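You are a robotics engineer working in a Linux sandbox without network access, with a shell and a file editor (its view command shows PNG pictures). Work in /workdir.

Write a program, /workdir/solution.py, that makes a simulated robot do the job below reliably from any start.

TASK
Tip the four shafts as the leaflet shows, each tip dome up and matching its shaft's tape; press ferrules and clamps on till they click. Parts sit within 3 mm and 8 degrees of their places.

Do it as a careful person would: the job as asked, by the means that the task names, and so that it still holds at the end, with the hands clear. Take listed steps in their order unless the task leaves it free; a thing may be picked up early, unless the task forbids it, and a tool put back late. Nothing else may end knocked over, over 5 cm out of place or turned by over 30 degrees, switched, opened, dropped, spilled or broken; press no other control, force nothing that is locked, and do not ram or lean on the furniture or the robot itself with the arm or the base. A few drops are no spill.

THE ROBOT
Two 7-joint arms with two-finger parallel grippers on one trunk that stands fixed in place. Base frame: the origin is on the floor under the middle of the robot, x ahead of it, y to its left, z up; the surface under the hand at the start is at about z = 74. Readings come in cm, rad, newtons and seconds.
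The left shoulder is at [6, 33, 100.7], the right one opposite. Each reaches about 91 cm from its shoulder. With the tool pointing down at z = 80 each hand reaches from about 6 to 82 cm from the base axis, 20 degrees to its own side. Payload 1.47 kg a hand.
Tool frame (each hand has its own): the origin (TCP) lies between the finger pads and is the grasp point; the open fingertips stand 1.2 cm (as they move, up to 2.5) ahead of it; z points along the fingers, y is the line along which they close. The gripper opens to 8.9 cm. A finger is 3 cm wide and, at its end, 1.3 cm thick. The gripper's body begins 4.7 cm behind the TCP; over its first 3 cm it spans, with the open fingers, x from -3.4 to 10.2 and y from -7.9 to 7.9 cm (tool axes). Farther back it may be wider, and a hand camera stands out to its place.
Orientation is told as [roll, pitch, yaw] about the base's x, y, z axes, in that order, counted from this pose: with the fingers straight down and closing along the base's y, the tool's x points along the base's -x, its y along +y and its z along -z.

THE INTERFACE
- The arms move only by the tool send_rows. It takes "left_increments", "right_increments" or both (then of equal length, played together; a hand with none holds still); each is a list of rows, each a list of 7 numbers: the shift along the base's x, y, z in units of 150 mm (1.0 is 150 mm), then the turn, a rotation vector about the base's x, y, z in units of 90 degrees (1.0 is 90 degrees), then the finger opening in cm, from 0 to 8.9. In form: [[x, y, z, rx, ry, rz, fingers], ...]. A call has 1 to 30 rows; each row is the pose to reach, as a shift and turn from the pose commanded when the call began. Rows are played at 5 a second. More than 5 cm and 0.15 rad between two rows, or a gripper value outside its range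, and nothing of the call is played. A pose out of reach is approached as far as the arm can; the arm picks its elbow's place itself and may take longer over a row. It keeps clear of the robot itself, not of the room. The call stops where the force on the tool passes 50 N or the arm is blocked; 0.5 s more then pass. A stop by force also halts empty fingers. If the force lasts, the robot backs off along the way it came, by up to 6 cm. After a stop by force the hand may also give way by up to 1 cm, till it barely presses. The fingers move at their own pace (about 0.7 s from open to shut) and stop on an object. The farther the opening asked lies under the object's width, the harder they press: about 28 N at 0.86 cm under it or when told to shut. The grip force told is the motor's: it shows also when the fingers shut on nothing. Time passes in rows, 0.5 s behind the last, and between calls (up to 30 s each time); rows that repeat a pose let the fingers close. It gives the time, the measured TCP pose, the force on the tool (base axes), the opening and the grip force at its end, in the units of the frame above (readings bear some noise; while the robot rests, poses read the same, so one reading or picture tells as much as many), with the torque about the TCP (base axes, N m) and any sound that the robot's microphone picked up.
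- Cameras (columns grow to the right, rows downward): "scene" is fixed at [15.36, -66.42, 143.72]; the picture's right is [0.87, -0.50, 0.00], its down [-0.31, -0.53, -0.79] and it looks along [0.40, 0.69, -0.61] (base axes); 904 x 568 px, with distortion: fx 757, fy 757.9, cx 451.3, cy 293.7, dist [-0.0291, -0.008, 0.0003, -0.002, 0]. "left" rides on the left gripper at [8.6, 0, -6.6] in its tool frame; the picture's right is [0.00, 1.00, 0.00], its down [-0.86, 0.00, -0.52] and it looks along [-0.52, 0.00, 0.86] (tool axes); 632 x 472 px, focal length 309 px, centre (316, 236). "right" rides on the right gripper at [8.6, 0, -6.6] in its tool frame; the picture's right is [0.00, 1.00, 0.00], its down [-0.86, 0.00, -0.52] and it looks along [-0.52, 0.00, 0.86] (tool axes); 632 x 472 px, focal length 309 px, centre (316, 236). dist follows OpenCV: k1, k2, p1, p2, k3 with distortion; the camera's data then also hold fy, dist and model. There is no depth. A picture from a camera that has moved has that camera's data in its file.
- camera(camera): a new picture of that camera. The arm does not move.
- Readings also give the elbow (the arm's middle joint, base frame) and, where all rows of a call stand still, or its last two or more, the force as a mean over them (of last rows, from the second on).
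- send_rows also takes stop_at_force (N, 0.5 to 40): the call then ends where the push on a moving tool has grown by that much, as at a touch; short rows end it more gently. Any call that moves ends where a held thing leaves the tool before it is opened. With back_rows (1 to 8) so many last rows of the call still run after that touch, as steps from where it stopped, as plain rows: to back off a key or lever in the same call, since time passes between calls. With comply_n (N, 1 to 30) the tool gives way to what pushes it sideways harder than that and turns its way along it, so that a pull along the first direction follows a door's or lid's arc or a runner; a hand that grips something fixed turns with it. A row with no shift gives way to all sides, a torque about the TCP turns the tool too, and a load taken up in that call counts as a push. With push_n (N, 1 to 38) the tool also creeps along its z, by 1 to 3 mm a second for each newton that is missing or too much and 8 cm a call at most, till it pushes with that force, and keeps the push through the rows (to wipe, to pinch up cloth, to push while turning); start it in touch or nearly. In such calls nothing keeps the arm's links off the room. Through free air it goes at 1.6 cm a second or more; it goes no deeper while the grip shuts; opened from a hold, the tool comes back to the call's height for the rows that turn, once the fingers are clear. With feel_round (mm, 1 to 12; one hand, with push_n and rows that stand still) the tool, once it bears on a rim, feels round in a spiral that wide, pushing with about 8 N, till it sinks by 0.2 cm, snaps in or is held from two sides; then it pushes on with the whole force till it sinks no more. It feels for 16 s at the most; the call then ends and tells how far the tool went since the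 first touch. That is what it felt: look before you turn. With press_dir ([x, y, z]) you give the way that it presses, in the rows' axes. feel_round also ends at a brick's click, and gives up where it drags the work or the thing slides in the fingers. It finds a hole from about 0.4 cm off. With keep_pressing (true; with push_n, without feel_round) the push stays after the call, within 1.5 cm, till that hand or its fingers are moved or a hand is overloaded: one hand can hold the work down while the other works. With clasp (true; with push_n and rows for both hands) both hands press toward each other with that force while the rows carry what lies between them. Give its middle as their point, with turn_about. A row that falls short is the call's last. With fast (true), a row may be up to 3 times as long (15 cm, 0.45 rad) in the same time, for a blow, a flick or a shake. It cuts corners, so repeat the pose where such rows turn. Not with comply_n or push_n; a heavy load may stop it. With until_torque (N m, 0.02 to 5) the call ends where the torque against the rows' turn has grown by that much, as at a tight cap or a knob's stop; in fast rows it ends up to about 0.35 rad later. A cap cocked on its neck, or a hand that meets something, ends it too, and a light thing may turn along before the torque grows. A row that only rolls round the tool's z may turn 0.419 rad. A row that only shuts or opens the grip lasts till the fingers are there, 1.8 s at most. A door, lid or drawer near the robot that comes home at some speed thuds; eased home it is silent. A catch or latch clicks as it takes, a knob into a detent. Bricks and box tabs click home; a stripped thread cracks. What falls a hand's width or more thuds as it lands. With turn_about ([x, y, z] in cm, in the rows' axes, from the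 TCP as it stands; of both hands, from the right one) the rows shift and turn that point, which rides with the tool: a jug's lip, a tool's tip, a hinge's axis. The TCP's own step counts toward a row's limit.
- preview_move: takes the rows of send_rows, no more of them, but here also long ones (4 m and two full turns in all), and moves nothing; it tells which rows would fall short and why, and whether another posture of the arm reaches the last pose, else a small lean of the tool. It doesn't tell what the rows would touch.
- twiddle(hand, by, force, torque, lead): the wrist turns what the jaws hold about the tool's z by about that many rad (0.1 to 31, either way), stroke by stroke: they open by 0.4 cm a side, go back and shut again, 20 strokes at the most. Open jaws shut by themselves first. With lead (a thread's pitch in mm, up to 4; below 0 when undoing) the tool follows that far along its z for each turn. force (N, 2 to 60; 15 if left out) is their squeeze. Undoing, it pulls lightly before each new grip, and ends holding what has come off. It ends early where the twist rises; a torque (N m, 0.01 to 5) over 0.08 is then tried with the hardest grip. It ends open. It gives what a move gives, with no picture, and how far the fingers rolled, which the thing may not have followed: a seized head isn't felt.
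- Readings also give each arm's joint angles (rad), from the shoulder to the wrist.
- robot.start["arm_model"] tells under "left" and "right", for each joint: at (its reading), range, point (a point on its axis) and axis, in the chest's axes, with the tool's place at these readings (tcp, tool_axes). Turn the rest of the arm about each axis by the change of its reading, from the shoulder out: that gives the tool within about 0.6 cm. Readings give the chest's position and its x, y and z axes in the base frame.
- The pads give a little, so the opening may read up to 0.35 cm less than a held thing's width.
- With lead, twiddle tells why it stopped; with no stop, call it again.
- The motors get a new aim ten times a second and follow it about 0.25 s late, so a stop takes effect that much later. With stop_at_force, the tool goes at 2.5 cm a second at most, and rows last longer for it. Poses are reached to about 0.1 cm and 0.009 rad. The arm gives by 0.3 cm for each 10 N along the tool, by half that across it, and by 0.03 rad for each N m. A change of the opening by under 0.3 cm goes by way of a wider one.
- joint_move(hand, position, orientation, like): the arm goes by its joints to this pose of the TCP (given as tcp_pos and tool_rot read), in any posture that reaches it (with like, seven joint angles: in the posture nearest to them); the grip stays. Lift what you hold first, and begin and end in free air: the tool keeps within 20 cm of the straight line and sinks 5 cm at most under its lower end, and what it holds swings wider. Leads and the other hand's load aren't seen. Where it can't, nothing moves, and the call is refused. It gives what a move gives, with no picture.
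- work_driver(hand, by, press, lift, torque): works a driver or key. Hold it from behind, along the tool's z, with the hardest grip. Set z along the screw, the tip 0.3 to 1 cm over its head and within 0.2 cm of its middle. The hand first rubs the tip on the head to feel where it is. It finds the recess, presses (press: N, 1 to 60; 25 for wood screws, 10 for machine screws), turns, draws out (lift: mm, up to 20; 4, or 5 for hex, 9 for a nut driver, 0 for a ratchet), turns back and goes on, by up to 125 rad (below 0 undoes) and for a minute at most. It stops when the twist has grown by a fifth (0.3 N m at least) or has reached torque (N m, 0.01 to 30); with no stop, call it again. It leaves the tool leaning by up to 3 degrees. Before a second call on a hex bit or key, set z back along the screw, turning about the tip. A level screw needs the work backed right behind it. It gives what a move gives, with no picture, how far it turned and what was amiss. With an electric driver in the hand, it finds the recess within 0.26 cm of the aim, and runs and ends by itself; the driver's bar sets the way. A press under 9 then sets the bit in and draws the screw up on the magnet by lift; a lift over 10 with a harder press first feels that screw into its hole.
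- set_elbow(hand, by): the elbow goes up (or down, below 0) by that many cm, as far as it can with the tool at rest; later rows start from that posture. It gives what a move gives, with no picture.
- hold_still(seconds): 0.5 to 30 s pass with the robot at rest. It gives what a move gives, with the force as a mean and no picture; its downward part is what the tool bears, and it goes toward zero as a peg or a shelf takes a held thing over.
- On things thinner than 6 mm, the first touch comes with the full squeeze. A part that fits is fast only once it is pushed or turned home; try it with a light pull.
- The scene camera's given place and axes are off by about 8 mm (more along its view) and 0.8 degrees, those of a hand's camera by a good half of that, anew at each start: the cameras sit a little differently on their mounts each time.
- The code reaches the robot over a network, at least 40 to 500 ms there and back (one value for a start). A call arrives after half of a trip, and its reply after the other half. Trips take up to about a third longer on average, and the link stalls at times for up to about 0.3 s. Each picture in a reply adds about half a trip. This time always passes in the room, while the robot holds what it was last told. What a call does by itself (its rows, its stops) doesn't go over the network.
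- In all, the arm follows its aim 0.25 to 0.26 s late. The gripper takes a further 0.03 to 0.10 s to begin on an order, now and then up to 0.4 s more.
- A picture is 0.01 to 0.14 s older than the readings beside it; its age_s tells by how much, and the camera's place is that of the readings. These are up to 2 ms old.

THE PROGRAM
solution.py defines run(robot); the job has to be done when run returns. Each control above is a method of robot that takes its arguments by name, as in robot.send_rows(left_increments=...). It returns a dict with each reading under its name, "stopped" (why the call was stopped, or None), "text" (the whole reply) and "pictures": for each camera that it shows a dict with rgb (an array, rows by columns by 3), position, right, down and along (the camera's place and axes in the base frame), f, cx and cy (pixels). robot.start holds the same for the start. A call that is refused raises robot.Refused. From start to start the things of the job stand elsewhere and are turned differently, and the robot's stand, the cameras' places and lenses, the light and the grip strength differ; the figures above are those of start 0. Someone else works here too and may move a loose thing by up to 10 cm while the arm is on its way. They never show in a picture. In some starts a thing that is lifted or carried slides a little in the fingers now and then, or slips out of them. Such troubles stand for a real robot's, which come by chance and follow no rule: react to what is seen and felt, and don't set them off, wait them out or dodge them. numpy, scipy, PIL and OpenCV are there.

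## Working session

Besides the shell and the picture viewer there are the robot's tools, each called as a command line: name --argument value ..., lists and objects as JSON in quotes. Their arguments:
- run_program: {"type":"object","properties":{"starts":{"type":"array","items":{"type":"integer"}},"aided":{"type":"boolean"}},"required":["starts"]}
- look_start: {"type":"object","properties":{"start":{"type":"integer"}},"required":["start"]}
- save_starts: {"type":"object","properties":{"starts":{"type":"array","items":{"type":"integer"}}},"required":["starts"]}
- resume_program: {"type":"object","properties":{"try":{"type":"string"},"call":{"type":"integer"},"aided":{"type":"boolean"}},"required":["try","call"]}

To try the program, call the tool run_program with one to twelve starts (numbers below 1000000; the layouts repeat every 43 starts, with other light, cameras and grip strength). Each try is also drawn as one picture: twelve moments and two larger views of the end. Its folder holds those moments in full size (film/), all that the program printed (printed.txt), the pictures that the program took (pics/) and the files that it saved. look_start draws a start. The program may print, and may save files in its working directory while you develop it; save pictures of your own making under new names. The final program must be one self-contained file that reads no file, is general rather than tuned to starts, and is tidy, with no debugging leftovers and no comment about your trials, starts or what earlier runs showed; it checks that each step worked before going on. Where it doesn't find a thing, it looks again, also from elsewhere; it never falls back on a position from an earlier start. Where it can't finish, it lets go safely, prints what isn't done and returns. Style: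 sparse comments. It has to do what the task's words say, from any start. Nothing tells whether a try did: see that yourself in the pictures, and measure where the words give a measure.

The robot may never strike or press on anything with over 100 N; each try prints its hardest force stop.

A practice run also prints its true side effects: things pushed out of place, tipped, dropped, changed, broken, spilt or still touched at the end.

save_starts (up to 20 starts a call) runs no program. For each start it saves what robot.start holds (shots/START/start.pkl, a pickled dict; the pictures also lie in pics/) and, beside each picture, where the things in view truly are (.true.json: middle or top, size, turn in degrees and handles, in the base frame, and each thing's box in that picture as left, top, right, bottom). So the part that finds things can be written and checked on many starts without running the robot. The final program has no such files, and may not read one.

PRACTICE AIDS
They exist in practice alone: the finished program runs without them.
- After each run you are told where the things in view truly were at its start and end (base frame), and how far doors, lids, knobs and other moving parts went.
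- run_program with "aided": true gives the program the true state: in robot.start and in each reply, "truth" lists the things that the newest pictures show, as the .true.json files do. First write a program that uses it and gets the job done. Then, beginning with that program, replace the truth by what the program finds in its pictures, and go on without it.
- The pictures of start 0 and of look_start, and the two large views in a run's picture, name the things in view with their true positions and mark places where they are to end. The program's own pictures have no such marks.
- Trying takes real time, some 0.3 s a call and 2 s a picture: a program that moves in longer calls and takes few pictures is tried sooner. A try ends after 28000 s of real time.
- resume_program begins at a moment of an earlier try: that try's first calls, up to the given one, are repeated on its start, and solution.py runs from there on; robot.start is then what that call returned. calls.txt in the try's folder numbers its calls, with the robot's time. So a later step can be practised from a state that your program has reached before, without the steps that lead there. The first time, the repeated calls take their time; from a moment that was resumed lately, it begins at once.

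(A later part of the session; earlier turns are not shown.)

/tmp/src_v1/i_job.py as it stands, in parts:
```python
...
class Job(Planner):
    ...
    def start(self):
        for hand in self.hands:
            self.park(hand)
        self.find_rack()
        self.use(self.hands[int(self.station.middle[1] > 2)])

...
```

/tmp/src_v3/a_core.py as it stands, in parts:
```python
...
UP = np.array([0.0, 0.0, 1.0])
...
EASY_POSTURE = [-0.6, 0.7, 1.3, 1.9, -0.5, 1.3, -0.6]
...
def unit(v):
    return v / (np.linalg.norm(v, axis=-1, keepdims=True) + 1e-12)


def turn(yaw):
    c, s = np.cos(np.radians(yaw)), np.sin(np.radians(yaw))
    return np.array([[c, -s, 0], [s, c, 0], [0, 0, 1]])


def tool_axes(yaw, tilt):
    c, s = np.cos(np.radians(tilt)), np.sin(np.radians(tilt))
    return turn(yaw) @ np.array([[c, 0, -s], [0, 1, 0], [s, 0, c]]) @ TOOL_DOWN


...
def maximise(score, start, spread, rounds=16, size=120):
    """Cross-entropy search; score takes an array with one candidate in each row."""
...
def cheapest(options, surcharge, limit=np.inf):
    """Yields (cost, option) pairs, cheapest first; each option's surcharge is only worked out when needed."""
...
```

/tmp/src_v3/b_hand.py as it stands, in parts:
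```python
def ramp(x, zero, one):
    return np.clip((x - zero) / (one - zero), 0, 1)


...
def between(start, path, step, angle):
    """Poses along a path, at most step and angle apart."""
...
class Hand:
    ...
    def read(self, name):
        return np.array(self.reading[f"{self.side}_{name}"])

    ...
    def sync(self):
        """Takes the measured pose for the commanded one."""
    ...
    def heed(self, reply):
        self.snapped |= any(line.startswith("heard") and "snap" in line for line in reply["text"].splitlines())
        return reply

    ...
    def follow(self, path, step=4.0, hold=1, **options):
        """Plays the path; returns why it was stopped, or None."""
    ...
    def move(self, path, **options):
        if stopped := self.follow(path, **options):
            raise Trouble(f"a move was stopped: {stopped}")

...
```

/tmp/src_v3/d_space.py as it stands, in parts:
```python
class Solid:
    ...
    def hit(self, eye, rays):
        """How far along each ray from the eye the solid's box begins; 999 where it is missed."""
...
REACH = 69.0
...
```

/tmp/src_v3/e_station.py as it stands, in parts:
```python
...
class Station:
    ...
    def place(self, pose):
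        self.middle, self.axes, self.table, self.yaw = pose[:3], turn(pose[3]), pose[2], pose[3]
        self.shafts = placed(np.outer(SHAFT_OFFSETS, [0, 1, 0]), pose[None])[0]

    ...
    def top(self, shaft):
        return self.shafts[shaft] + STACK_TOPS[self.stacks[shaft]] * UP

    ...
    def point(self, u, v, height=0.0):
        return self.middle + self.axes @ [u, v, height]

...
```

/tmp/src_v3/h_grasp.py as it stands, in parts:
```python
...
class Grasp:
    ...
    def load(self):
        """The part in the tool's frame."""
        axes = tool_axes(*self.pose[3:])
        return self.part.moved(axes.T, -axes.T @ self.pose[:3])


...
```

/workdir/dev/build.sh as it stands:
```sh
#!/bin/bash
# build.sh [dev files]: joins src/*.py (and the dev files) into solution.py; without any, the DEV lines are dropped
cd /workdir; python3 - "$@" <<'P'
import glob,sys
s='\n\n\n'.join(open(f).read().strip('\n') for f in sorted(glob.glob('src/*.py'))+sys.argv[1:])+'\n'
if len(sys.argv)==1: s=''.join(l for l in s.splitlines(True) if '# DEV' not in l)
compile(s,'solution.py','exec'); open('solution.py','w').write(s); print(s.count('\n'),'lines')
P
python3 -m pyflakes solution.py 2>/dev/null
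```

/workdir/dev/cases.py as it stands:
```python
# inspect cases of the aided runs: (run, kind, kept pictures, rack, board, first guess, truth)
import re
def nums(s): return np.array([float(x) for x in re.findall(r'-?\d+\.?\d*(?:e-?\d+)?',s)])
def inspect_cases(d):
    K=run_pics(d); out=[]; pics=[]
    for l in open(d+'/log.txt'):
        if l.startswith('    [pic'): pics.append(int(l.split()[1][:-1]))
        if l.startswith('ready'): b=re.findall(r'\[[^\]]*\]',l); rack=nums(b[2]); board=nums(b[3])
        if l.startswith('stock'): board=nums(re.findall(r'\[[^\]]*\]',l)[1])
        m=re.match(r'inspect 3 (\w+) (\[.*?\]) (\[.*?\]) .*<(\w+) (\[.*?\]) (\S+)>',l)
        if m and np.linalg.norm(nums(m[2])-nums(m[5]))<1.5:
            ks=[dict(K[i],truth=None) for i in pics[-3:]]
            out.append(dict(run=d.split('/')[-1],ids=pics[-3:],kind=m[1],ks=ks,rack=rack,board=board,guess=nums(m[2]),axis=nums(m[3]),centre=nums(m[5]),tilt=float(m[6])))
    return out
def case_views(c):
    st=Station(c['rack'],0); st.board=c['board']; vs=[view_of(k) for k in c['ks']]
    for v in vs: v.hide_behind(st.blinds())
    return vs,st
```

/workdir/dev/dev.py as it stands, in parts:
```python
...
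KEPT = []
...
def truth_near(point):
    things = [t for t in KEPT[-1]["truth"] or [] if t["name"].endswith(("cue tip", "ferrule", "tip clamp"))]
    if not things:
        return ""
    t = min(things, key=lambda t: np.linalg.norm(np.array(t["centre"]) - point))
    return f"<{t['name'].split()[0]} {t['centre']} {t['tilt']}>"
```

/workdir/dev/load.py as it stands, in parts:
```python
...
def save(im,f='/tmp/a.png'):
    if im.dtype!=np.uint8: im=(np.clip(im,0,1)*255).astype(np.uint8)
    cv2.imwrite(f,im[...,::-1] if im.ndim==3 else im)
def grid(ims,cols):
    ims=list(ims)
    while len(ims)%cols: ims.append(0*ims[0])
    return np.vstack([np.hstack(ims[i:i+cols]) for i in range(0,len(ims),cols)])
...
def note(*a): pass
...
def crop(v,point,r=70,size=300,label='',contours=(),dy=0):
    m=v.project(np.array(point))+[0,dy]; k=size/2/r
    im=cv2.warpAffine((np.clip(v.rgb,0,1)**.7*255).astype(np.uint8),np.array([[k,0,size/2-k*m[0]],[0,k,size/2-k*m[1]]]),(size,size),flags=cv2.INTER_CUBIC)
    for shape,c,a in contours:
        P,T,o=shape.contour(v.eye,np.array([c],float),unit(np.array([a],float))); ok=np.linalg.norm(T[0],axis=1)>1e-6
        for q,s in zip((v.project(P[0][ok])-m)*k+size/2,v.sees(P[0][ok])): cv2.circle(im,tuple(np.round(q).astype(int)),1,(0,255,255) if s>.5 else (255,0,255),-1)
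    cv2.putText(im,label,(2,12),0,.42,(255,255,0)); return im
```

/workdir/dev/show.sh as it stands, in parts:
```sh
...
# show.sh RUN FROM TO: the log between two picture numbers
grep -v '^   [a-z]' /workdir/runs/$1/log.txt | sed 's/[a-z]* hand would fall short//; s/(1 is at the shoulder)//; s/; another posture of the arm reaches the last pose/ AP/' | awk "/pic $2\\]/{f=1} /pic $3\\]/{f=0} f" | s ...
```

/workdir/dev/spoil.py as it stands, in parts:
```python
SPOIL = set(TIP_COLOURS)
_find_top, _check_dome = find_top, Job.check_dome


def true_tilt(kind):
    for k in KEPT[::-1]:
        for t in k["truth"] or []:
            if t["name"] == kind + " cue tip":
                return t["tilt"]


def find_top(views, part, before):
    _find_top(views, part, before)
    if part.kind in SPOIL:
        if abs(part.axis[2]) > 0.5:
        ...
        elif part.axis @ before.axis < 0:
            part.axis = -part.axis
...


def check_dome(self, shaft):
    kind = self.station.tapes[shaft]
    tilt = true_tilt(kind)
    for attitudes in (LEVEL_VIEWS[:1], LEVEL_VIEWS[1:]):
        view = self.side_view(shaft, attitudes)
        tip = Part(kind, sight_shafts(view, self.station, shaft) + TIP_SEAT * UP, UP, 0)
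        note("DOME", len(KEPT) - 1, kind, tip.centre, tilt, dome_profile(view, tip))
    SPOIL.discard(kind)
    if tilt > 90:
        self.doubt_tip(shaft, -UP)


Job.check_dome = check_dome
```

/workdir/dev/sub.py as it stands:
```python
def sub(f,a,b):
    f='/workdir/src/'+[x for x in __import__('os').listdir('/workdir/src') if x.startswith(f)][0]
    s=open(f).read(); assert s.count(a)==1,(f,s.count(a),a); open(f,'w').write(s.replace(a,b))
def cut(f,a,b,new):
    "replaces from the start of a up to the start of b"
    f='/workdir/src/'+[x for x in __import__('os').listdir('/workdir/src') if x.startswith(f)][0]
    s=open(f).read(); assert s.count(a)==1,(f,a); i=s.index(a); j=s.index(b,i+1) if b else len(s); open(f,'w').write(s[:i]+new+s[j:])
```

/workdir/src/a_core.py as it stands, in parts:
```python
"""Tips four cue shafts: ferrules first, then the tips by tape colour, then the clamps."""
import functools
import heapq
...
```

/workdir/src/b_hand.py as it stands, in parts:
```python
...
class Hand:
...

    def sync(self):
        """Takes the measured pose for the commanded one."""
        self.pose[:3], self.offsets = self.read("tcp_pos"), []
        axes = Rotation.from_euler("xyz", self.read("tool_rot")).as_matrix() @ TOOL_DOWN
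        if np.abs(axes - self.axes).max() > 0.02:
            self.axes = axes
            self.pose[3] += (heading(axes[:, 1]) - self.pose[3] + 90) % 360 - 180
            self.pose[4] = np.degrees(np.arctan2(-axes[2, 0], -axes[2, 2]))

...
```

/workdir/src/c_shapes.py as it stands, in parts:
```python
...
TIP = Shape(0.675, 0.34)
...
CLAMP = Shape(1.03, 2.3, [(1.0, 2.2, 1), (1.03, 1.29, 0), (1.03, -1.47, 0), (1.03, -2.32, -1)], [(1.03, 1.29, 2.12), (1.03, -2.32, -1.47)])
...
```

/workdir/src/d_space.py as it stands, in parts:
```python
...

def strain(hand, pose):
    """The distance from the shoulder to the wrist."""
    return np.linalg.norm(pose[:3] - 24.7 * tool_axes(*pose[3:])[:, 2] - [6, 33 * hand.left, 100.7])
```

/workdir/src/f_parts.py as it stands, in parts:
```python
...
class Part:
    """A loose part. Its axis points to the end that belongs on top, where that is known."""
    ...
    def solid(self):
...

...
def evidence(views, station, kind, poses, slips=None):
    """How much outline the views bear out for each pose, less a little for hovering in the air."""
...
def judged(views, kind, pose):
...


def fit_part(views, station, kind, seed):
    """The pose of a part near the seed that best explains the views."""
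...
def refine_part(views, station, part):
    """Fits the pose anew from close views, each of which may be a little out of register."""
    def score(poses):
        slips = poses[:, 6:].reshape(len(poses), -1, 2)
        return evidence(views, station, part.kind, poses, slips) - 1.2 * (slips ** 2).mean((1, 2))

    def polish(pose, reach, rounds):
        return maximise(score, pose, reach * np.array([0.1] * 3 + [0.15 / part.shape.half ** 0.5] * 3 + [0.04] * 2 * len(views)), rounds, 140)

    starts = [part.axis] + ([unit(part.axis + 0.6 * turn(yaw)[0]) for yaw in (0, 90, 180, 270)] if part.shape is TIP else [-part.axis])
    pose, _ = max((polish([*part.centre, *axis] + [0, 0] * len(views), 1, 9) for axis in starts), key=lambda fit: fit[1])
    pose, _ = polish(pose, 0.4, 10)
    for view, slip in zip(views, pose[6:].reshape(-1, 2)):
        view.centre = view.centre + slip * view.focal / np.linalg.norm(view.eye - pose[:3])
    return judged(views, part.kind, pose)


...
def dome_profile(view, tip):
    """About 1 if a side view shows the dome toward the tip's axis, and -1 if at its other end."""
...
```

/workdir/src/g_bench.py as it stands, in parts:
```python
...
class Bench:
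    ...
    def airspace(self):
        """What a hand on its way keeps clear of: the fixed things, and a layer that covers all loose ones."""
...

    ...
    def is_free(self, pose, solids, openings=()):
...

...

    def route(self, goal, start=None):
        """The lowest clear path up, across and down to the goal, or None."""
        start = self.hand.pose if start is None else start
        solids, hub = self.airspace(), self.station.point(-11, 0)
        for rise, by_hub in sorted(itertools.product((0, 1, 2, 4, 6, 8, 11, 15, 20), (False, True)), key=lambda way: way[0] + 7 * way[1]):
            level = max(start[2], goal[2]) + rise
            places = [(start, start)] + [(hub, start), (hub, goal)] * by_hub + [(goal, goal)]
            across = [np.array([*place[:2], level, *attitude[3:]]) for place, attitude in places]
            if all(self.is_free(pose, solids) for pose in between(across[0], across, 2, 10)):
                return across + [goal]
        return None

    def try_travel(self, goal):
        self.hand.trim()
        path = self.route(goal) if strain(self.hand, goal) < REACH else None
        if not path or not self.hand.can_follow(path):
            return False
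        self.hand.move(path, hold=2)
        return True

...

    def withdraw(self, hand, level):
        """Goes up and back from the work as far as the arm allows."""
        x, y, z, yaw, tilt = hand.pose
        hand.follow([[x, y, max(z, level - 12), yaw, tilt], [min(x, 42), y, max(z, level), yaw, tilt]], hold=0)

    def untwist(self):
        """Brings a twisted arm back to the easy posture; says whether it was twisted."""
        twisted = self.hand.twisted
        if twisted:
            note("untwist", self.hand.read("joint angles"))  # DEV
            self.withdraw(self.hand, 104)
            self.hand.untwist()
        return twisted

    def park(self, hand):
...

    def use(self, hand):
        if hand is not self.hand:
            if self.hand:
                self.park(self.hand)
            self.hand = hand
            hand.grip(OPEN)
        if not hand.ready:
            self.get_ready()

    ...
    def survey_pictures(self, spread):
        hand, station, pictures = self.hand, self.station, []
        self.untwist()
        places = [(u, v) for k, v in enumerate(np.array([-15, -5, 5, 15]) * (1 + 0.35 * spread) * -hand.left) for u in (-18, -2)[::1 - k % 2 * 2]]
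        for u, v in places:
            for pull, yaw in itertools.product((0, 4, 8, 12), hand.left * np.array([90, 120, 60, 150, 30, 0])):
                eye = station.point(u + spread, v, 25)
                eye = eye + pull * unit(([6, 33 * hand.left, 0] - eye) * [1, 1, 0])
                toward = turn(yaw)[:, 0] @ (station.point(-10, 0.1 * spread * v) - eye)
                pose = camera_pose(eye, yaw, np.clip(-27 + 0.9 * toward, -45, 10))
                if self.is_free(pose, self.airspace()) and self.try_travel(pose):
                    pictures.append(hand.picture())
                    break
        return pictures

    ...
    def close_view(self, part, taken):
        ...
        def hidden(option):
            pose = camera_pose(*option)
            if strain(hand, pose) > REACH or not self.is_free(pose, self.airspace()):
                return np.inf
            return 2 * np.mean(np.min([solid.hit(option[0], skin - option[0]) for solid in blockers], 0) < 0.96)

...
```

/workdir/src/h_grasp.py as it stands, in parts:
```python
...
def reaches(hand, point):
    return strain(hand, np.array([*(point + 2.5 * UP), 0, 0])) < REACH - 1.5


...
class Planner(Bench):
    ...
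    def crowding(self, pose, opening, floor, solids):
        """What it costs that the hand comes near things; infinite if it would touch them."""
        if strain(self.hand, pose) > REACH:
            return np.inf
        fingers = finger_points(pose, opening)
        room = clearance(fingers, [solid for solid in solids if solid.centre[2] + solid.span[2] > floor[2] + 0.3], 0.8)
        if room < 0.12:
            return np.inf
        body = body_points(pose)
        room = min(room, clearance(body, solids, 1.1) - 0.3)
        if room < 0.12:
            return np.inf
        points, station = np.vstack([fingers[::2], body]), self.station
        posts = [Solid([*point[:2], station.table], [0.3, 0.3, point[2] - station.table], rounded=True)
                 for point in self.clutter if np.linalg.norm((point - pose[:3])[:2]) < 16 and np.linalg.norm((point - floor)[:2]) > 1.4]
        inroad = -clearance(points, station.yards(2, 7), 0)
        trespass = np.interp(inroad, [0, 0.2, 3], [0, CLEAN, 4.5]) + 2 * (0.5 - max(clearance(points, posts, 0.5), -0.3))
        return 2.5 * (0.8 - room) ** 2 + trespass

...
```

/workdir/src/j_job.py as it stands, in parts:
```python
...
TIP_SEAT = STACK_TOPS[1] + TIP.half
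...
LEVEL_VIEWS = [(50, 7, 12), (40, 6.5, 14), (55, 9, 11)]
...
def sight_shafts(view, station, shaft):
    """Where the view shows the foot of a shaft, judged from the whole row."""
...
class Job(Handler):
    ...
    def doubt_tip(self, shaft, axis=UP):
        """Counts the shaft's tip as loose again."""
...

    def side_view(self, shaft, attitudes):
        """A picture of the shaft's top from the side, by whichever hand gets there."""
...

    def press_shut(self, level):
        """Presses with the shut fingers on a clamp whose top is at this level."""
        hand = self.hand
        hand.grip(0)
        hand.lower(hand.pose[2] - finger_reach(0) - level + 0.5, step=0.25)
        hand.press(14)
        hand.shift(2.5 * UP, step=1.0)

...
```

run_program --starts '[3]' --aided true

```text
start 3: the program ran to its end; ended at 1554 s after 334 calls; force stops 0; side effects: none; picture: runs/020_start3/film.png
truly, at the start (base frame, cm): blue cue tip middle [41.6, 4.1, 75.4], turned 172.0 degrees; brown cue tip middle [36.9, -14.5, 74.4], turned -32.0 degrees; green cue tip middle [32.4, 2.8, 74.4], turned -63.0 degrees; black cue tip middle [48.4, 15.7, 74.4], turned 83.0 degrees; white ferrule middle [47.4, -3.9, 75.9], turned -63.0 degrees; orange tip clamp middle [41.3, -13.9, 75.1], turned 180.0 degrees; white ferrule middle [31.7, -10.4, 74.9], turned -129.0 degrees; orange tip clamp middle [47.6, -13.7, 76.3], turned 78.0 degrees; white ferrule middle [35.4, 14.2, 74.9], turned -2.0 degrees; orange tip clamp middle [41.0, 13.8, 76.3], turned -162.0 degrees; white ferrule middle [59.7, 1.3, 74.9], turned 43.0 degrees; orange tip clamp middle [41.4, -1.0, 77.3], turned 26.0 degrees; brass thumb nut middle [42.3, 19.3, 74.7], turned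 -90.0 degrees; tip parts board middle [41.2, 0.0, 74.8], turned -90.0 degrees; brass thumb nut middle [38.3, 24.5, 74.7], turned -90.0 degrees; brass thumb nut middle [46.3, 24.5, 74.7], turned -90.0 degrees
truly, at the end (base frame, cm): blue cue tip middle [41.6, 4.1, 75.4], turned 172.0 degrees; green cue tip middle [32.4, 2.8, 74.4], turned -63.0 degrees; black cue tip middle [48.4, 15.7, 74.4], turned 83.0 degrees; white ferrule middle [47.4, -3.9, 75.9], turned -63.0 degrees; orange tip clamp middle [41.3, -13.9, 75.1], turned 180.0 degrees; white ferrule middle [31.7, -10.4, 74.9], turned -129.0 degrees; orange tip clamp middle [47.6, -13.7, 76.3], turned 78.0 degrees; white ferrule middle [35.4, 14.2, 74.9], turned -2.0 degrees; orange tip clamp middle [41.0, 13.8, 76.3], turned -162.0 degrees; white ferrule middle [59.7, 1.3, 74.9], turned 43.0 degrees; orange tip clamp middle [41.4, -1.0, 77.3], turned 26.0 degrees; purple diamond inlay middle [37.8, -46.9, 75.3], turned 100.0 degrees; black bar inlay middle [37.8, -52.1, 75.3], turned -1.0 degrees; black dot inlay middle [37.8, -41.7, 75.3], turned 87.0 degrees; slotted wheel arm middle [37.9, 53.2, 75.4], turned -95.0 degrees; red dot inlay middle [42.3, -49.5, 75.3], turned 82.0 degrees
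left [ 2.1  -0.93 -0.67  2.79  1.49 -1.2  -1.38] wanted [2.21, -1.01, -0.74, 2.79, 1.45, -1.31, -1.39]
    +++ +++ +++ +++ +++ 
left [ 1.32 -0.47 -0.78  2.11 -0.17  1.59  0.65] wanted [1.4, -0.51, -0.83, 2.11, -0.21, 1.6, 0.69]
    +++ +++ +++ +++ +++ 
right [-1.46  0.5   2.79  2.46  2.09 -0.79 -1.75] wanted [-1.61, 0.47, 2.89, 2.44, 2.16, -0.73, -1.82]
    +++ +++ +++ +++ +++ 
left [ 1.92 -0.81 -0.55  2.79  1.54 -1.02 -1.34] wanted [2.03, -0.87, -0.63, 2.79, 1.51, -1.12, -1.35]
    +++ +++ +++ +++ +++ 
left [ 2.82  0.56 -2.16  2.13  0.68  1.27 -1.14] wanted [2.89, 0.52, -2.2, 2.13, 0.63, 1.23, -1.11]
    +++ +++ +++ +++ +++ 
left [ 2.37 -0.86 -1.06  2.13 -0.72  1.31 -0.04] wanted [2.39, -0.9, -1.07, 2.13, -0.75, 1.33, -0.02]
    +++ +++ +++ +++ +++ 
left [ 1.61 -0.94 -0.31  2.82 -1.33  1.36  1.83] wanted [1.7, -0.97, -0.36, 2.82, -1.36, 1.43, 1.84]
    +++ +++ +++ +++ +++ 
right [ 2.24  0.49 -1.99  1.96 -2.77 -0.92  0.16] wanted [2.29, 0.42, -1.98, 1.94, -2.88, -0.91, 0.27]
    +++ +++ +++ +++ +++ 
right [-1.22 -0.67  1.65  1.53 -2.26 -1.45  2.01] wanted [-1.22, -0.64, 1.69, 1.53, -2.3, -1.43, 2.03]
    +++ +++ +++ +++ +++ 
right [ 0.21 -0.5   1.04  2.37 -0.72  1.06  1.85] wanted [0.21, -0.51, 1.04, 2.37, -0.72, 1.06, 1.85]
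    +++ +++ +++ +++ +++
```

```bash
cd /workdir; sed -n 366,376p runs/019_start15/log.txt | cut -c1-200; ls runs/019_start15; grep -n -E "^ *[0-9]+.* (88[6-9]|89[0-9]|90[0-9])\." runs/019_start15/calls.txt | head -30 | cut -c1-220; head -3 runs/019_start15/calls.txt | cut -c1-200; grep -n -E " 14(1[0-9]|2[0-5])\." runs/019_start2/calls.txt | cut -c1-200 | head -20
```

```text
===== 1 1 890.7
untwist [ 1.52 -0.24 -1.14  2.5  -0.14  0.99  0.51]
TROUBLE it found no way there; nothing moved
===== 1 1 895.2
    [pic 109] [ 31.16  22.36  88.4   90.   -40.51] [1.054, -1.63, -1.421, 2.885, -0.934, 1.166, -0.853]
    [pic 110] [ 47.16  22.34  88.4   90.   -40.49] [1.614, -1.527, -1.489, 2.356, -0.976, 1.091, -0.859]
    [pic 111] [ 47.15  13.97  88.88  90.   -31.49] [1.874, -1.354, -1.471, 2.332, -1.052, 1.019, -0.6]
    [pic 112] [ 31.15  13.99  88.88  90.   -31.51] [1.487, -1.438, -1.309, 2.85, -1.066, 1.007, -0.436]
    [pic 113] [ 31.13   5.53  89.61  90.   -22.51] [1.946, -1.145, -1.258, 2.665, -1.065, 0.937, -0.106]
    [pic 114] [ 47.13   5.5   89.61  90.   -22.49] [2.201, -1.145, -1.497, 2.19, -1.033, 1.016, -0.398]
    [pic 115] [ 47.11  -3.1   90.58  90.   -13.49] [2.599, -1.011, -1.597, 1.927, -0.99, 1.134, -0.269]
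calls.txt
film
film.png
kept.pkl
log.txt
pics
printed.txt
solution.py
588:588 886.1 s send_rows
589:589 886.9 s send_rows
590:590 888.4 s send_rows
591:591 889.6 s send_rows
592:592 890.7 s send_rows
593:593 892.1 s send_rows
594:594 893.5 s send_rows
595:595 895.2 s send_rows
596:596 896.5 s send_rows
597:597 896.6 s preview_move
598:598 901.9 s send_rows
599:599 902.0 s camera
600:600 902.3 s preview_move
601:601 904.8 s send_rows
602:602 904.9 s camera
603:603 905.1 s preview_move
604:604 907.2 s send_rows
605:605 907.3 s camera
606:606 907.5 s preview_move
607:607 909.8 s send_rows
608:608 909.9 s camera
1 1.5 s send_rows
2 4.3 s send_rows
3 5.4 s send_rows
799:799 1413.8 s send_rows
800:800 1415.7 s send_rows
801:801 1418.4 s send_rows
802:802 1420.1 s send_rows
803:803 1422.8 s send_rows
804:804 1424.5 s send_rows
```

```bash
cd /workdir; cat > dev/exp5.py <<'E'
def run(robot):
    job = Job(robot)
    hand = job.hands[1]; side = "left"; L = 1
    def q(): return np.array(hand.reading[hand.side + "_joint angles"])
    print(q(), hand.pose, hand.opening, robot.start["right_joint angles"], robot.start["right_tcp_pos"], robot.start["right_elbow"])
    p, e, like = hand.read("tcp_pos"), hand.read("tool_rot"), q()
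    def jm(p, e, like):
        try:
            hand.reading = robot.joint_move(hand=side, position=list(map(float, p)), orientation=list(map(float, e)), **({"like": list(map(float, like))} if like is not None else {}))
            hand.sync()
            return True
        except robot.Refused as r:
            return False
    for x, y, z in ((40, 10, 106), (42, 25, 110), (42, 0, 110), (35, 40, 112), (45, 15, 118)):
        for yaw in (90, 0, 170):
            t = hand.reading["t"]
            ok = jm([x, y * L, z], [0, 0, np.radians(yaw) * L], EASY_POSTURE[:6] + [-0.6 + np.radians(yaw - 90)])
            print(x, y, z, yaw, ok, round(hand.reading["t"] - t, 1), q())
            if ok and not jm(p, e, like):
                print("lost")
                return
E
dev/build.sh dev/dev.py dev/exp5.py
```

```text
1935 lines
```

resume_program --try "019_start2" --call 803 --aided true

```text
start 2: the program ran to its end; ended at 1529 s after 30 calls; force stops 0; side effects: none; picture: runs/021_start2/film.png
truly, at the start (base frame, cm): blue cue tip middle [32.3, 5.4, 75.8], turned -107.0 degrees; brown cue tip middle [29.9, 11.4, 75.4], turned -101.0 degrees; green cue tip middle [36.8, 18.8, 75.4], turned 118.0 degrees; black cue tip middle [35.2, -4.7, 74.4], turned 84.0 degrees; white ferrule middle [43.4, 23.4, 74.9], turned -47.0 degrees; orange tip clamp middle [35.2, 6.1, 77.3], turned 91.0 degrees; white ferrule middle [27.3, 17.5, 74.9], turned -101.0 degrees; orange tip clamp middle [38.5, 13.4, 77.3], turned -109.0 degrees; white ferrule middle [45.5, 11.7, 74.9], turned 162.0 degrees; orange tip clamp middle [26.3, -1.8, 76.3], turned 146.0 degrees; white ferrule middle [25.9, 9.6, 74.9], turned 158.0 degrees; orange tip clamp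 middle [37.1, 24.7, 76.3], turned -59.0 degrees; black rubber wheel middle [45.3, 29.3, 74.5], turned -90.0 degrees; brass thumb nut middle [41.3, 34.5, 74.7], turned -90.0 degrees; brass thumb nut middle [37.3, 29.3, 74.7], turned -90.0 degrees; black rubber wheel middle [49.3, 34.5, 74.5], turned -90.0 degrees
truly, at the end (base frame, cm): blue cue tip middle [32.3, 5.4, 75.8], turned -107.0 degrees; brown cue tip middle [29.9, 11.4, 75.4], turned -101.0 degrees; green cue tip middle [36.8, 18.8, 75.4], turned 118.0 degrees; black cue tip middle [35.2, -4.7, 74.4], turned 84.0 degrees; white ferrule middle [49.3, 6.5, 80.8], turned 113.0 degrees; orange tip clamp middle [35.2, 6.1, 77.3], turned 91.0 degrees; white ferrule middle [49.3, 13.5, 80.8], turned 77.0 degrees; orange tip clamp middle [31.3, 26.6, 76.3], turned -151.0 degrees; white ferrule middle [49.3, -0.5, 80.8], turned -17.0 degrees; orange tip clamp middle [26.3, -1.8, 76.3], turned 146.0 degrees; white ferrule middle [49.3, 20.5, 80.9], turned -15.0 degrees; orange tip clamp middle [37.1, 24.7, 76.3], turned -59.0 degrees; tip parts board middle [36.2, 10.0, 74.8], turned -90.0 degrees; black bar inlay middle [32.8, -42.1, 75.3], turned -1.0 degrees; brass thumb nut middle [37.3, 29.3, 74.7], turned -90.0 degrees; red dot inlay middle [37.3, -39.5, 75.3], turned 82.0 degrees
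[ 1.67 -1.47 -0.69  2.88 -1.58  1.13  1.14] [ 35.69  10.71 107.1  149.53 -58.5 ] 0.79 [0.581, -0.916, -0.609, 2.133, -0.483, 1.799, -2.035] [29.98, -48.04, 111.69] [-9.34, -47.0, 121.74]
40 10 106 90 True 4.5 [-0.91  0.93  2.09  1.96 -0.78  1.71 -0.29]
40 10 106 0 True 4.9 [-0.98  0.84  2.08  1.97 -0.71  1.65 -1.93]
40 10 106 170 True 4.4 [-1.22  0.58  2.12  1.99 -0.48  1.49  0.84]
42 25 110 90 True 5.3 [-1.46  0.86  2.24  1.97 -0.64  1.75 -0.71]
42 25 110 0 True 6.2 [-1.44  0.87  2.24  1.97 -0.66  1.77 -2.26]
42 25 110 170 True 3.0 [-0.08 -0.38  0.24  2.02  0.09  1.49 -0.04]
42 0 110 90 True 3.6 [-0.56  0.31  1.53  1.59 -0.31  1.54 -0.59]
42 0 110 0 True 5.5 [-0.57  0.37  1.58  1.59 -0.37  1.55 -2.12]
42 0 110 170 True 3.6 [-0.59  0.29  1.54  1.61 -0.29  1.52  0.79]
35 40 112 90 True 4.4 [-0.28 -0.58  0.03  2.13  0.02  1.6  -1.82]
35 40 112 0 True 5.3 [-1.83  1.13  2.45  2.05 -0.69  2.   -2.5 ]
35 40 112 170 True 3.2 [-0.31 -0.59  0.05  2.13  0.02  1.6  -0.44]
45 15 118 90 True 4.1 [-1.18  0.4   1.98  1.51 -0.37  1.78 -0.82]
45 15 118 0 True 5.0 [-1.08  0.5   1.98  1.51 -0.47  1.82 -2.31]
45 15 118 170 True 4.3 [-1.23  0.37  2.    1.52 -0.34  1.76  0.55]
```

```bash
cd /workdir; f(){ grep -n -B$3 -A$4 -m1 "$2" runs/$1/log.txt | sed 's/[a-z]* hand would fall short//' | sed 's/^\([0-9]*\)- *\(\[pic [0-9]*\] \[[^]]*\]\).*/\1 \2/' | cut -c1-190; echo; }; f 019_start19 "grip missed" 14 0; f 019_start19 "TROUBLE.*left the tool" 22 0; f 019_start7 "fingers met" 12 0; grep -n -B8 "TROUBLE.*out of reach" runs/019_start7/log.txt | cut -c1-190
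```

```text
288-===== 1 1 858.7
289 [pic 87] [ 37.86   0.46  83.51 135.    20.  ]
290 [pic 88] [39.28  0.46 83.51 45.   20.  ]
291 [pic 89] [ 39.44  -0.74  83.51 -30.    20.  ]
292-  top votes green [ 0.14  0.07 -0.99] [-0.04 -1.  ]
293-  spoiled [ 0.14  0.07 -0.99]
294-inspect 3 green [38.61 -0.01 75.55] [ 0.14  0.07 -0.99] 171 0.6 True <green [38.6, -0.3, 75.7] 90>
295-  colour green 1.0
296-plan move True 1.38 [ 37.27  -0.01  77.83 180.   -60.  ] [-1.3 -0.   2.3] gap 0.07 75.0 [ 39.88  -1.55  77.8  135.    15.  ] [38.57 -0.24 75.67] [-0.71  0.71 -0.  ]
297 [pic 90] [ 37.27  -0.01  83.44 180.   -60.  ]
298-  intruder 0.0
299 [pic 91] [ 37.27  -0.01  79.04 180.   -60.  ]
300-hover [ 0.02 -0.1   0.  ] 0.47 [0.05 0.13 0.02] <green [38.6, -0.3, 75.7] 90>
301-  grip 0.82 0.0 [ 0.3 -0.5  0.2] 0.03
302:TROUBLE the grip missed

900-  rows {'push_n': 8} 2659.2 [49.35  8.59 85.75] [-0.2  0.2  0.8] []
901-CLAMP pressed 2.19
902-  rows {'stop_at_force': 5} 2661.6 [49.28  8.43 84.4 ] [ 0.8 -2.3 -2.2] ['heard: snap', ' row 8 : asked']
903-  rows {'push_n': 12} 2663.3 [49.28  8.41 84.4 ] [-2.1  2.8 12.7] []
904-CLAMP end 3.54 True
905 [pic 266] [46.15  8.66 85.36 -0.   25.  ]
906-  shafts [-0.11 -0.04 -0.17] 0.5
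907-  window 0.11 0.48
908-===== 2 3 2673.4
909 [pic 267] [32.02 -8.46 82.9  75.   20.  ]
910 [pic 268] [ 30.67  -9.42  84.19 180.    10.  ]
911 [pic 269] [ 32.02 -10.39  82.9  285.    20.  ]
912-  top votes clamp [-0.01 -1.   -0.  ] [0.15 1.08]
913-inspect 3 clamp [31.78 -9.49 75.06] [-0.01 -1.   -0.  ] 90 0.54 True <orange [31.6, -9.6, 75.1] 90>
914-  colour clamp 1.0
915-plan move False 0.16 [ 31.77 -10.19  77.16  89.56   0.  ] [-0.7  0.   2.1] gap 0.63 0 [36.97  5.16 78.13  0.    0.  ] [37.67  5.16 76.03] [-1. -0. -0.]
916 [pic 270] [ 31.77 -10.19  83.33  89.56   0.  ]
917-  intruder 0.0
918 [pic 271] [ 31.77 -10.19  79.19  89.56   0.  ]
919-hover [-0.01  0.16  0.  ] 0.48 [0.1  0.09 0.12] <orange [31.6, -9.6, 75.1] 90>
920-  grip 2.09 24.6 [-0.2 -0.3  0.2] 0.03
921-  rows {} 2720.9 [33.14 -6.1  84.8 ] [ 1.3  0.3 -1.2] [' row 7 : the held thing left the tool']
922:TROUBLE a move was stopped: stopped in row 7 (left hand): the held thing left the tool; the commanded pose is now the measured one

335 [pic 101] [30.79  5.6  83.51 15.   20.  ]
336-  bulge 1 [0.12 0.   0.02] 0.12
337-  bulge -1 [0.08 0.   0.09] 0.08
338-  top votes green [ 0.45  0.89 -0.05] [-0.8  -0.74]
339-inspect 3 green [30.13  5.64 75.7 ] [-0.45 -0.89  0.05] 87 0.73 True <green [30.0, 5.6, 75.7] 90>
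340-  colour green 1.0
341-plan move True 1.12 [  29.65    4.72   77.87 -116.98  -50.  ] [-1.   0.   2.2] gap 0.11 52.33 [ 32.66  -4.69  77.82 -45.     2.33] [33.43 -5.46 75.34] [0. 0. 1.]
342 [pic 102] [  29.65    4.72   83.65 -116.98  -50.  ]
343-  intruder 0.0
344 [pic 103] [  29.65    4.72   79.74 -116.98  -50.  ]
345-hover [0.   0.03 0.  ] 0.64 [0.07 0.09 0.  ] <green [30.0, 5.6, 75.7] 90>
346-  rows {'stop_at_force': 4} 898.5 [29.62  4.68 78.37] [ 0.1 -0.9  0.5] [' row 6 : asked']
347:TROUBLE the fingers met something

613-  preview [  30.32   -5.46   77.67 -180.    -58.88] right hand would fall short: row 8 (row 8: the arm would meet the robot's body; short by 0.2 cm and 1.222 rad; another posture of the 
614-  preview [  30.36   -5.12   77.67 -195.    -58.88] right hand would fall short: row 8 (row 8: the arm would meet the robot's body; short by 0.1 cm and 0.349 rad; another posture of the 
615-plan move True 1.39 [30.81 -6.11 77.71 43.52  5.  ] [-1.1  0.   2.2] gap 0.16 -63.88 [  30.32   -4.56   77.67 -180.    -58.88] [31.63 -4.56 75.34] [0. 0. 1.]
616-    [pic 167] [30.81 -6.11 83.52 43.52  5.  ] [-0.742, 1.686, 1.824, 2.546, -1.508, 1.761, -2.108]
617-  intruder 0.0
618-    [pic 168] [30.81 -6.11 79.52 43.52  5.  ] [-0.775, 1.71, 1.696, 2.571, -1.625, 1.709, -2.119]
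619-hover [-0.02 -0.14  0.  ] 0.7 [-0.   -0.09 -0.02] <brown [31.8, -5.2, 75.7] 90>
620-  grip 1.3 14.9 [ 1.1 -0.1 -0.2] -0.03
621:TROUBLE a move was stopped: out of reach
```

```bash
cd /workdir; cp -r src /tmp/src_v4; cat > /tmp/e2.py <<'E'
exec(open('/workdir/dev/sub.py').read())
cut('d_space','def strain(',None,'''def wrist_from_shoulder(hand, pose):
    return pose[:3] - 24.7 * tool_axes(*pose[3:])[:, 2] - [6, 33 * hand.left, 100.7]


def strain(hand, pose):
    return np.linalg.norm(wrist_from_shoulder(hand, pose))


def cramp(hand, pose):
    """From 0 to 1: how tightly the arm must fold, with its wrist near the shoulder or the chest."""
    ahead, aside, _ = wrist_from_shoulder(hand, pose)
    return max(ramp(np.hypot(ahead, aside), 32, 22), ramp(ahead, 14, 2))
''')
cut('b_hand','    def untwist(self):','    def sync(self):','''    def untwist(self):
        """Goes by the joints from high above the table to the easy posture, if the arm finds a way."""
        with contextlib.suppress(self.robot.Refused):
            self.reading = self.heed(self.robot.joint_move(
                hand=self.side, position=[40, 10 * self.left, 106], orientation=[0, 0, self.left * np.pi / 2], like=EASY_POSTURE))
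            self.pose[3], self.axes = 90 * self.left, np.eye(3)
            self.sync()

''')
sub('a_core','import functools','import contextlib\nimport functools')
cut('g_bench','    def route(self','    def try_travel','''    def route(self, goal, start=None):
        """The lowest clear path up, across and down to the goal that does not cramp the arm, or None."""
        hand, solids, hub, options = self.hand, self.airspace(), self.station.point(-11, 0), []
        start = hand.pose if start is None else start
        for rise, by_hub in itertools.product((0, 1, 2, 4, 6, 8, 11, 15, 20), (False, True)):
            level = max(start[2], goal[2]) + rise
            places = [start] + [[*hub, start[3], 0], [*hub, goal[3], 0]] * by_hub + [goal]
            options.append((rise + 7 * by_hub, [np.array([*place[:2], level, *place[3:]]) for place in places]))

        def hindrance(across):
            poses = between(across[0], across, 2, 10)
            if not all(self.is_free(pose, solids) for pose in poses):
                return np.inf
            return 30 * max(0, max(cramp(hand, pose) for pose in poses) - max(cramp(hand, start), cramp(hand, goal), 0.4))

        return next((across + [goal] for _, across in cheapest(options, hindrance)), None)

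''')
cut('g_bench','    def withdraw(self','    def use(self','''    def withdraw(self, hand, level, side):
        """Goes up, and then upright to a place this far to the hand's own side, as far as the arm allows."""
        x, y, z, yaw, tilt = hand.pose
        hand.follow([[x, y, max(z, level - 12), yaw, tilt]], hold=0)
        hand.follow([[42, side * hand.left, max(z, level), hand.pose[3], 0]], hold=0)

    def untwist(self):
        """Brings a twisted arm back to the easy posture; where it finds no way, it tries from elsewhere."""
        for side in (10, 25, -5):
            if self.hand.twisted:
                note("untwist", side, self.hand.read("joint angles"))  # DEV
                self.withdraw(self.hand, 104, side)
                if self.hand.pose[2] > 99:
                    self.hand.untwist()

    def park(self, hand):
        if hand is self.hand:
            self.untwist()
        self.withdraw(hand, 104 if self.station else 112, max(hand.pose[1] * hand.left, 10))
        hand.move([[30, 48 * hand.left, 112, 60 * hand.left, 0]])

''')
sub('g_bench','if self.is_free(pose, self.airspace()) and self.try_travel(pose):\n                    pictures','if cramp(hand, pose) < 0.8 and self.is_free(pose, self.airspace()) and self.try_travel(pose):\n                    pictures')
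sub('g_bench','return 2 * np.mean(np.min([solid.hit(option[0], skin - option[0]) for solid in blockers], 0) < 0.96)','return 2 * np.mean(np.min([solid.hit(option[0], skin - option[0]) for solid in blockers], 0) < 0.96) + 0.5 * cramp(hand, pose) ** 2')
sub('h_grasp','return 2.5 * (0.8 - room) ** 2 + trespass','return 2.5 * (0.8 - room) ** 2 + trespass + 2 * cramp(self.hand, pose) ** 2')
sub('h_grasp','''    return strain(hand, np.array([*(point + 2.5 * UP), 0, 0])) < REACH - 1.5''','''    pose = np.array([*(point + 2.5 * UP), 0, 0])
    return strain(hand, pose) < REACH - 1.5 and cramp(hand, pose) < 0.9''')
cut('j_job','    def check_dome(self','    def press_shut','''    def check_dome(self, shaft):
        """Looks at the tip's profile; if its flat side is up, it must come off again."""
        votes = 0
        for first in range(len(LEVEL_VIEWS)):
            view = self.side_view(shaft, LEVEL_VIEWS[first:] + LEVEL_VIEWS[:first])
            votes += dome_profile(view, Part(self.station.tapes[shaft], sight_shafts(view, self.station, shaft) + (TIP_SEAT + 0.05) * UP, UP, 0))
            note("DOME", len(KEPT) - 1, self.station.tapes[shaft], round(votes, 2), truth_near(self.station.top(shaft)))  # DEV
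            if abs(votes) > 0.5:
                break
        if votes < 0:
            self.doubt_tip(shaft, -UP)

''')
E
python3 /tmp/e2.py; sed -n 1,200p /workdir/dev/spoil.py | grep -n check_dome; cat > /tmp/c1.py <<'E'
exec(open('/workdir/dev/load.py').read()); exec(open('/workdir/dev/cases.py').read())
c=[c for c in inspect_cases('/workdir/runs/019_start19') if c['ids'][0]==87][0]
vs,st=case_views(c)
ims=[crop(v,c['centre'],r=30,size=260,contours=[(TIP,c['guess'],c['axis'])]) for v in vs]
for i in range(4):
    p=fit_part(vs,st,'green',c['guess']); print(p.centre,p.axis,p.score,evidence(vs,st,'green',np.array([[*p.centre,*p.axis]])))
save(grid(ims,3))
E
OMP_NUM_THREADS=1 python3 /tmp/c1.py; sed -n 280,288p runs/019_start19/log.txt | cut -c1-200
```

```text
2:_find_top, _check_dome = find_top, Job.check_dome
23:def check_dome(self, shaft):
35:Job.check_dome = check_dome
[38.59 -0.07 75.64] [ 0.02 -0.3   0.95] 0.5595120572759095 [0.31]
[38.59 -0.07 75.64] [-0.02  0.31 -0.95] 0.5594262809165845 [0.31]
[38.59 -0.07 75.64] [-0.02  0.31 -0.95] 0.5596606399665548 [0.31]
[38.59 -0.07 75.65] [-0.02  0.29 -0.96] 0.559441130096819 [0.31]
plan move True 1.27 [ 25.77   2.22  76.72 195.   -60.  ] [-1.3  0.   2.3] gap 0.07 75.0 [ 39.88  -1.55  77.8  135.    15.  ] [38.57 -0.24 75.67] [-0.71  0.71 -0.  ]
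    [pic 85] [ 25.77   2.22  83.44 195.   -60.  ] [-0.981, -0.19, 2.501, 2.531, -1.066, 1.103, 2.609]
  intruder 0.0
    [pic 86] [ 25.77   2.22  77.93 195.   -60.  ] [-1.028, -0.401, 2.541, 2.499, -1.056, 0.948, 2.709]
hover [ 0.03 -0.01  0.  ] 0.65 [0.17 0.17 0.1 ] <green [26.9, 2.4, 74.4] 0>
  grip 1.31 16.7 [-0.1 -0.2 -0.3] 0.01
  rows {'stop_at_force': 4} 853.1 [39.92 -1.56 77.86] [-0.3  0.8 -0.6] [' row 8 : asked']
  set down True [-0.   -0.01  0.06  0.    0.  ]
===== 1 1 858.7
```

View /tmp/a.png

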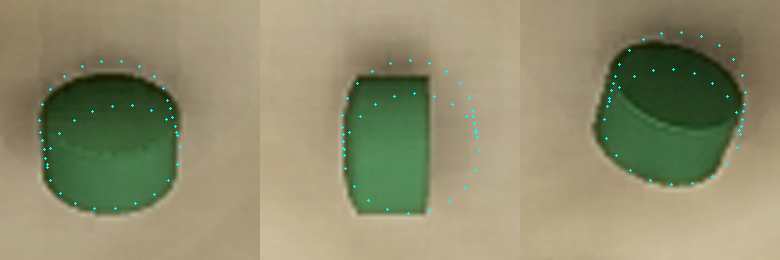

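```bash
cd /workdir; cat > /tmp/c1.py <<'E'
exec(open('/workdir/dev/load.py').read()); exec(open('/workdir/dev/cases.py').read())
c=[c for c in inspect_cases('/workdir/runs/019_start19') if c['ids'][0]==87][0]
vs,st=case_views(c)
x,s=maximise(lambda p:evidence(vs,st,'green',p),[38.6,-.3,75.7,-.71,.71,0],[.05]*6); print(x,s,judged(vs,'green',x).score)
ims=[crop(v,c['centre'],r=30,size=260,contours=[(TIP,x[:3],x[3:])]) for v in vs]
for i in range(3):
    p=fit_part(vs,st,'green',np.array([38.57,-.24,75.67])); print(p.centre,p.axis,p.score,evidence(vs,st,'green',np.array([[*p.centre,*p.axis]])))
p=refine_part(vs,st,judged(vs,'green',x)); print(p.centre,p.axis,p.score)
ims+=[crop(v,c['centre'],r=30,size=260,contours=[(TIP,p.centre,p.axis)]) for v in vs]
save(grid(ims,3)); print([k['mount']*[1,1,1,57,57,57] for k in c['ks']][0],[ (v.tcp-k['pose'][:3]) for v,k in zip(vs,c['ks'])])
E
OMP_NUM_THREADS=1 python3 /tmp/c1.py; grep -h "^ready" runs/019_start19/log.txt
```

```text
[38.59 -0.04 75.64 -0.78  0.72 -0.01] 0.3094244997166546 0.5959951292937641
[38.59 -0.07 75.65] [-0.03  0.29 -0.96] 0.5592533200127072 [0.31]
[38.59 -0.07 75.64] [ 0.03 -0.3   0.95] 0.5595612341069022 [0.31]
[38.59 -0.07 75.64] [-0.01  0.3  -0.95] 0.559626705877657 [0.31]
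[38.61 -0.11 75.71] [-0.68  0.73 -0.06] 0.7200490807520729
[-0.16  0.4   0.75  0.32  0.15  0.3 ] [array([0.04, 0.15, 0.1 ]), array([0.02, 0.09, 0.01]), array([-0.04,  0.16, -0.18])]
ready left [-0.16  0.4   0.75  0.32  0.15  0.3 ] [1.09 1.06 1.05] 8 [49.47  5.16 74.  ] 0.51 [36.4   5.17 74.    0.04]
```

View /tmp/a.png

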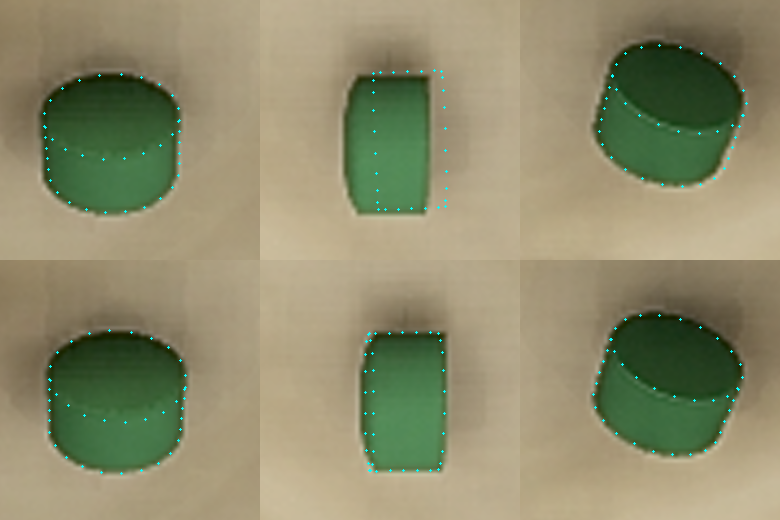

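```bash
cd /workdir; cat > /tmp/e3.py <<'E'
exec(open('/workdir/dev/sub.py').read())
sub('f_parts','''    starts = [part.axis] + ([unit(part.axis + 0.6 * turn(yaw)[0]) for yaw in (0, 90, 180, 270)] if part.shape is TIP else [-part.axis])
''','''    starts = [part.axis] + ([-part.axis] if part.shape is CLAMP else [UP] + [turn(yaw)[0] for yaw in (0, 45, 90, 135)])
    if part.shape is TIP:
        starts += [unit(part.axis + 0.6 * turn(yaw)[0]) for yaw in (0, 90, 180, 270)]
''')
E
python3 /tmp/e3.py; cat > /tmp/c2.py <<'E'
exec(open('/workdir/dev/load.py').read()); exec(open('/workdir/dev/cases.py').read())
C=[c for d in sorted(glob.glob('/workdir/runs/01[5789]_*')) for c in inspect_cases(d) if c['kind']!='clamp'][int(sys.argv[1])::2]
t=time.time(); n=0; E=[]
for c in C:
    vs,st=case_views(c); p=refine_part(vs,st,fit_part(vs,st,c['kind'],c['guess']))
    f=lambda a:min(a,180-a)
    old=f(np.degrees(np.arccos(np.clip(c['axis'][2],-1,1)))); e=abs(f(p.lean)-f(c['tilt'])); E.append(e)
    if e>7 or abs(old-f(c['tilt']))>7: print(c['run'],c['ids'],c['kind'],'true',c['tilt'],'old',round(old),'new',round(f(p.lean)),round(p.score,2),p.centre-c['centre'],flush=True)
print(len(C),(time.time()-t)/len(C),np.percentile(E,[50,90,99]))
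E
for i in 0 1; do OMP_NUM_THREADS=1 timeout 560 python3 /tmp/c2.py $i & done; wait
```

```text
015_start4 [193, 194, 195] green true 90.0 old 28 new 89 0.62 [0.07 0.08 0.04]
015_start4 [198, 199, 200] green true 90.0 old 34 new 89 0.64 [0.21 0.06 0.06]
015_start4 [203, 204, 205] green true 90.0 old 31 new 90 0.61 [ 0.18  0.19 -0.08]
017_start13 [14, 15, 16] ferrule true 0.0 old 11 new 12 0.85 [ 0.01 -0.22  0.24]
017_start13 [17, 18, 19] ferrule true 0.0 old 16 new 12 0.87 [ 0.07 -0.13  0.24]
019_start15 [63, 64, 65] black true 180.0 old 89 new 2 0.69 [-0.12  0.12  0.06]
019_start19 [87, 88, 89] green true 90.0 old 8 new 86 0.72 [ 0.02  0.2  -0.01]
113 2.250502170714657 [0.92 3.33 5.77]
113 2.257592140045841 [0.99 2.89 4.13]
```

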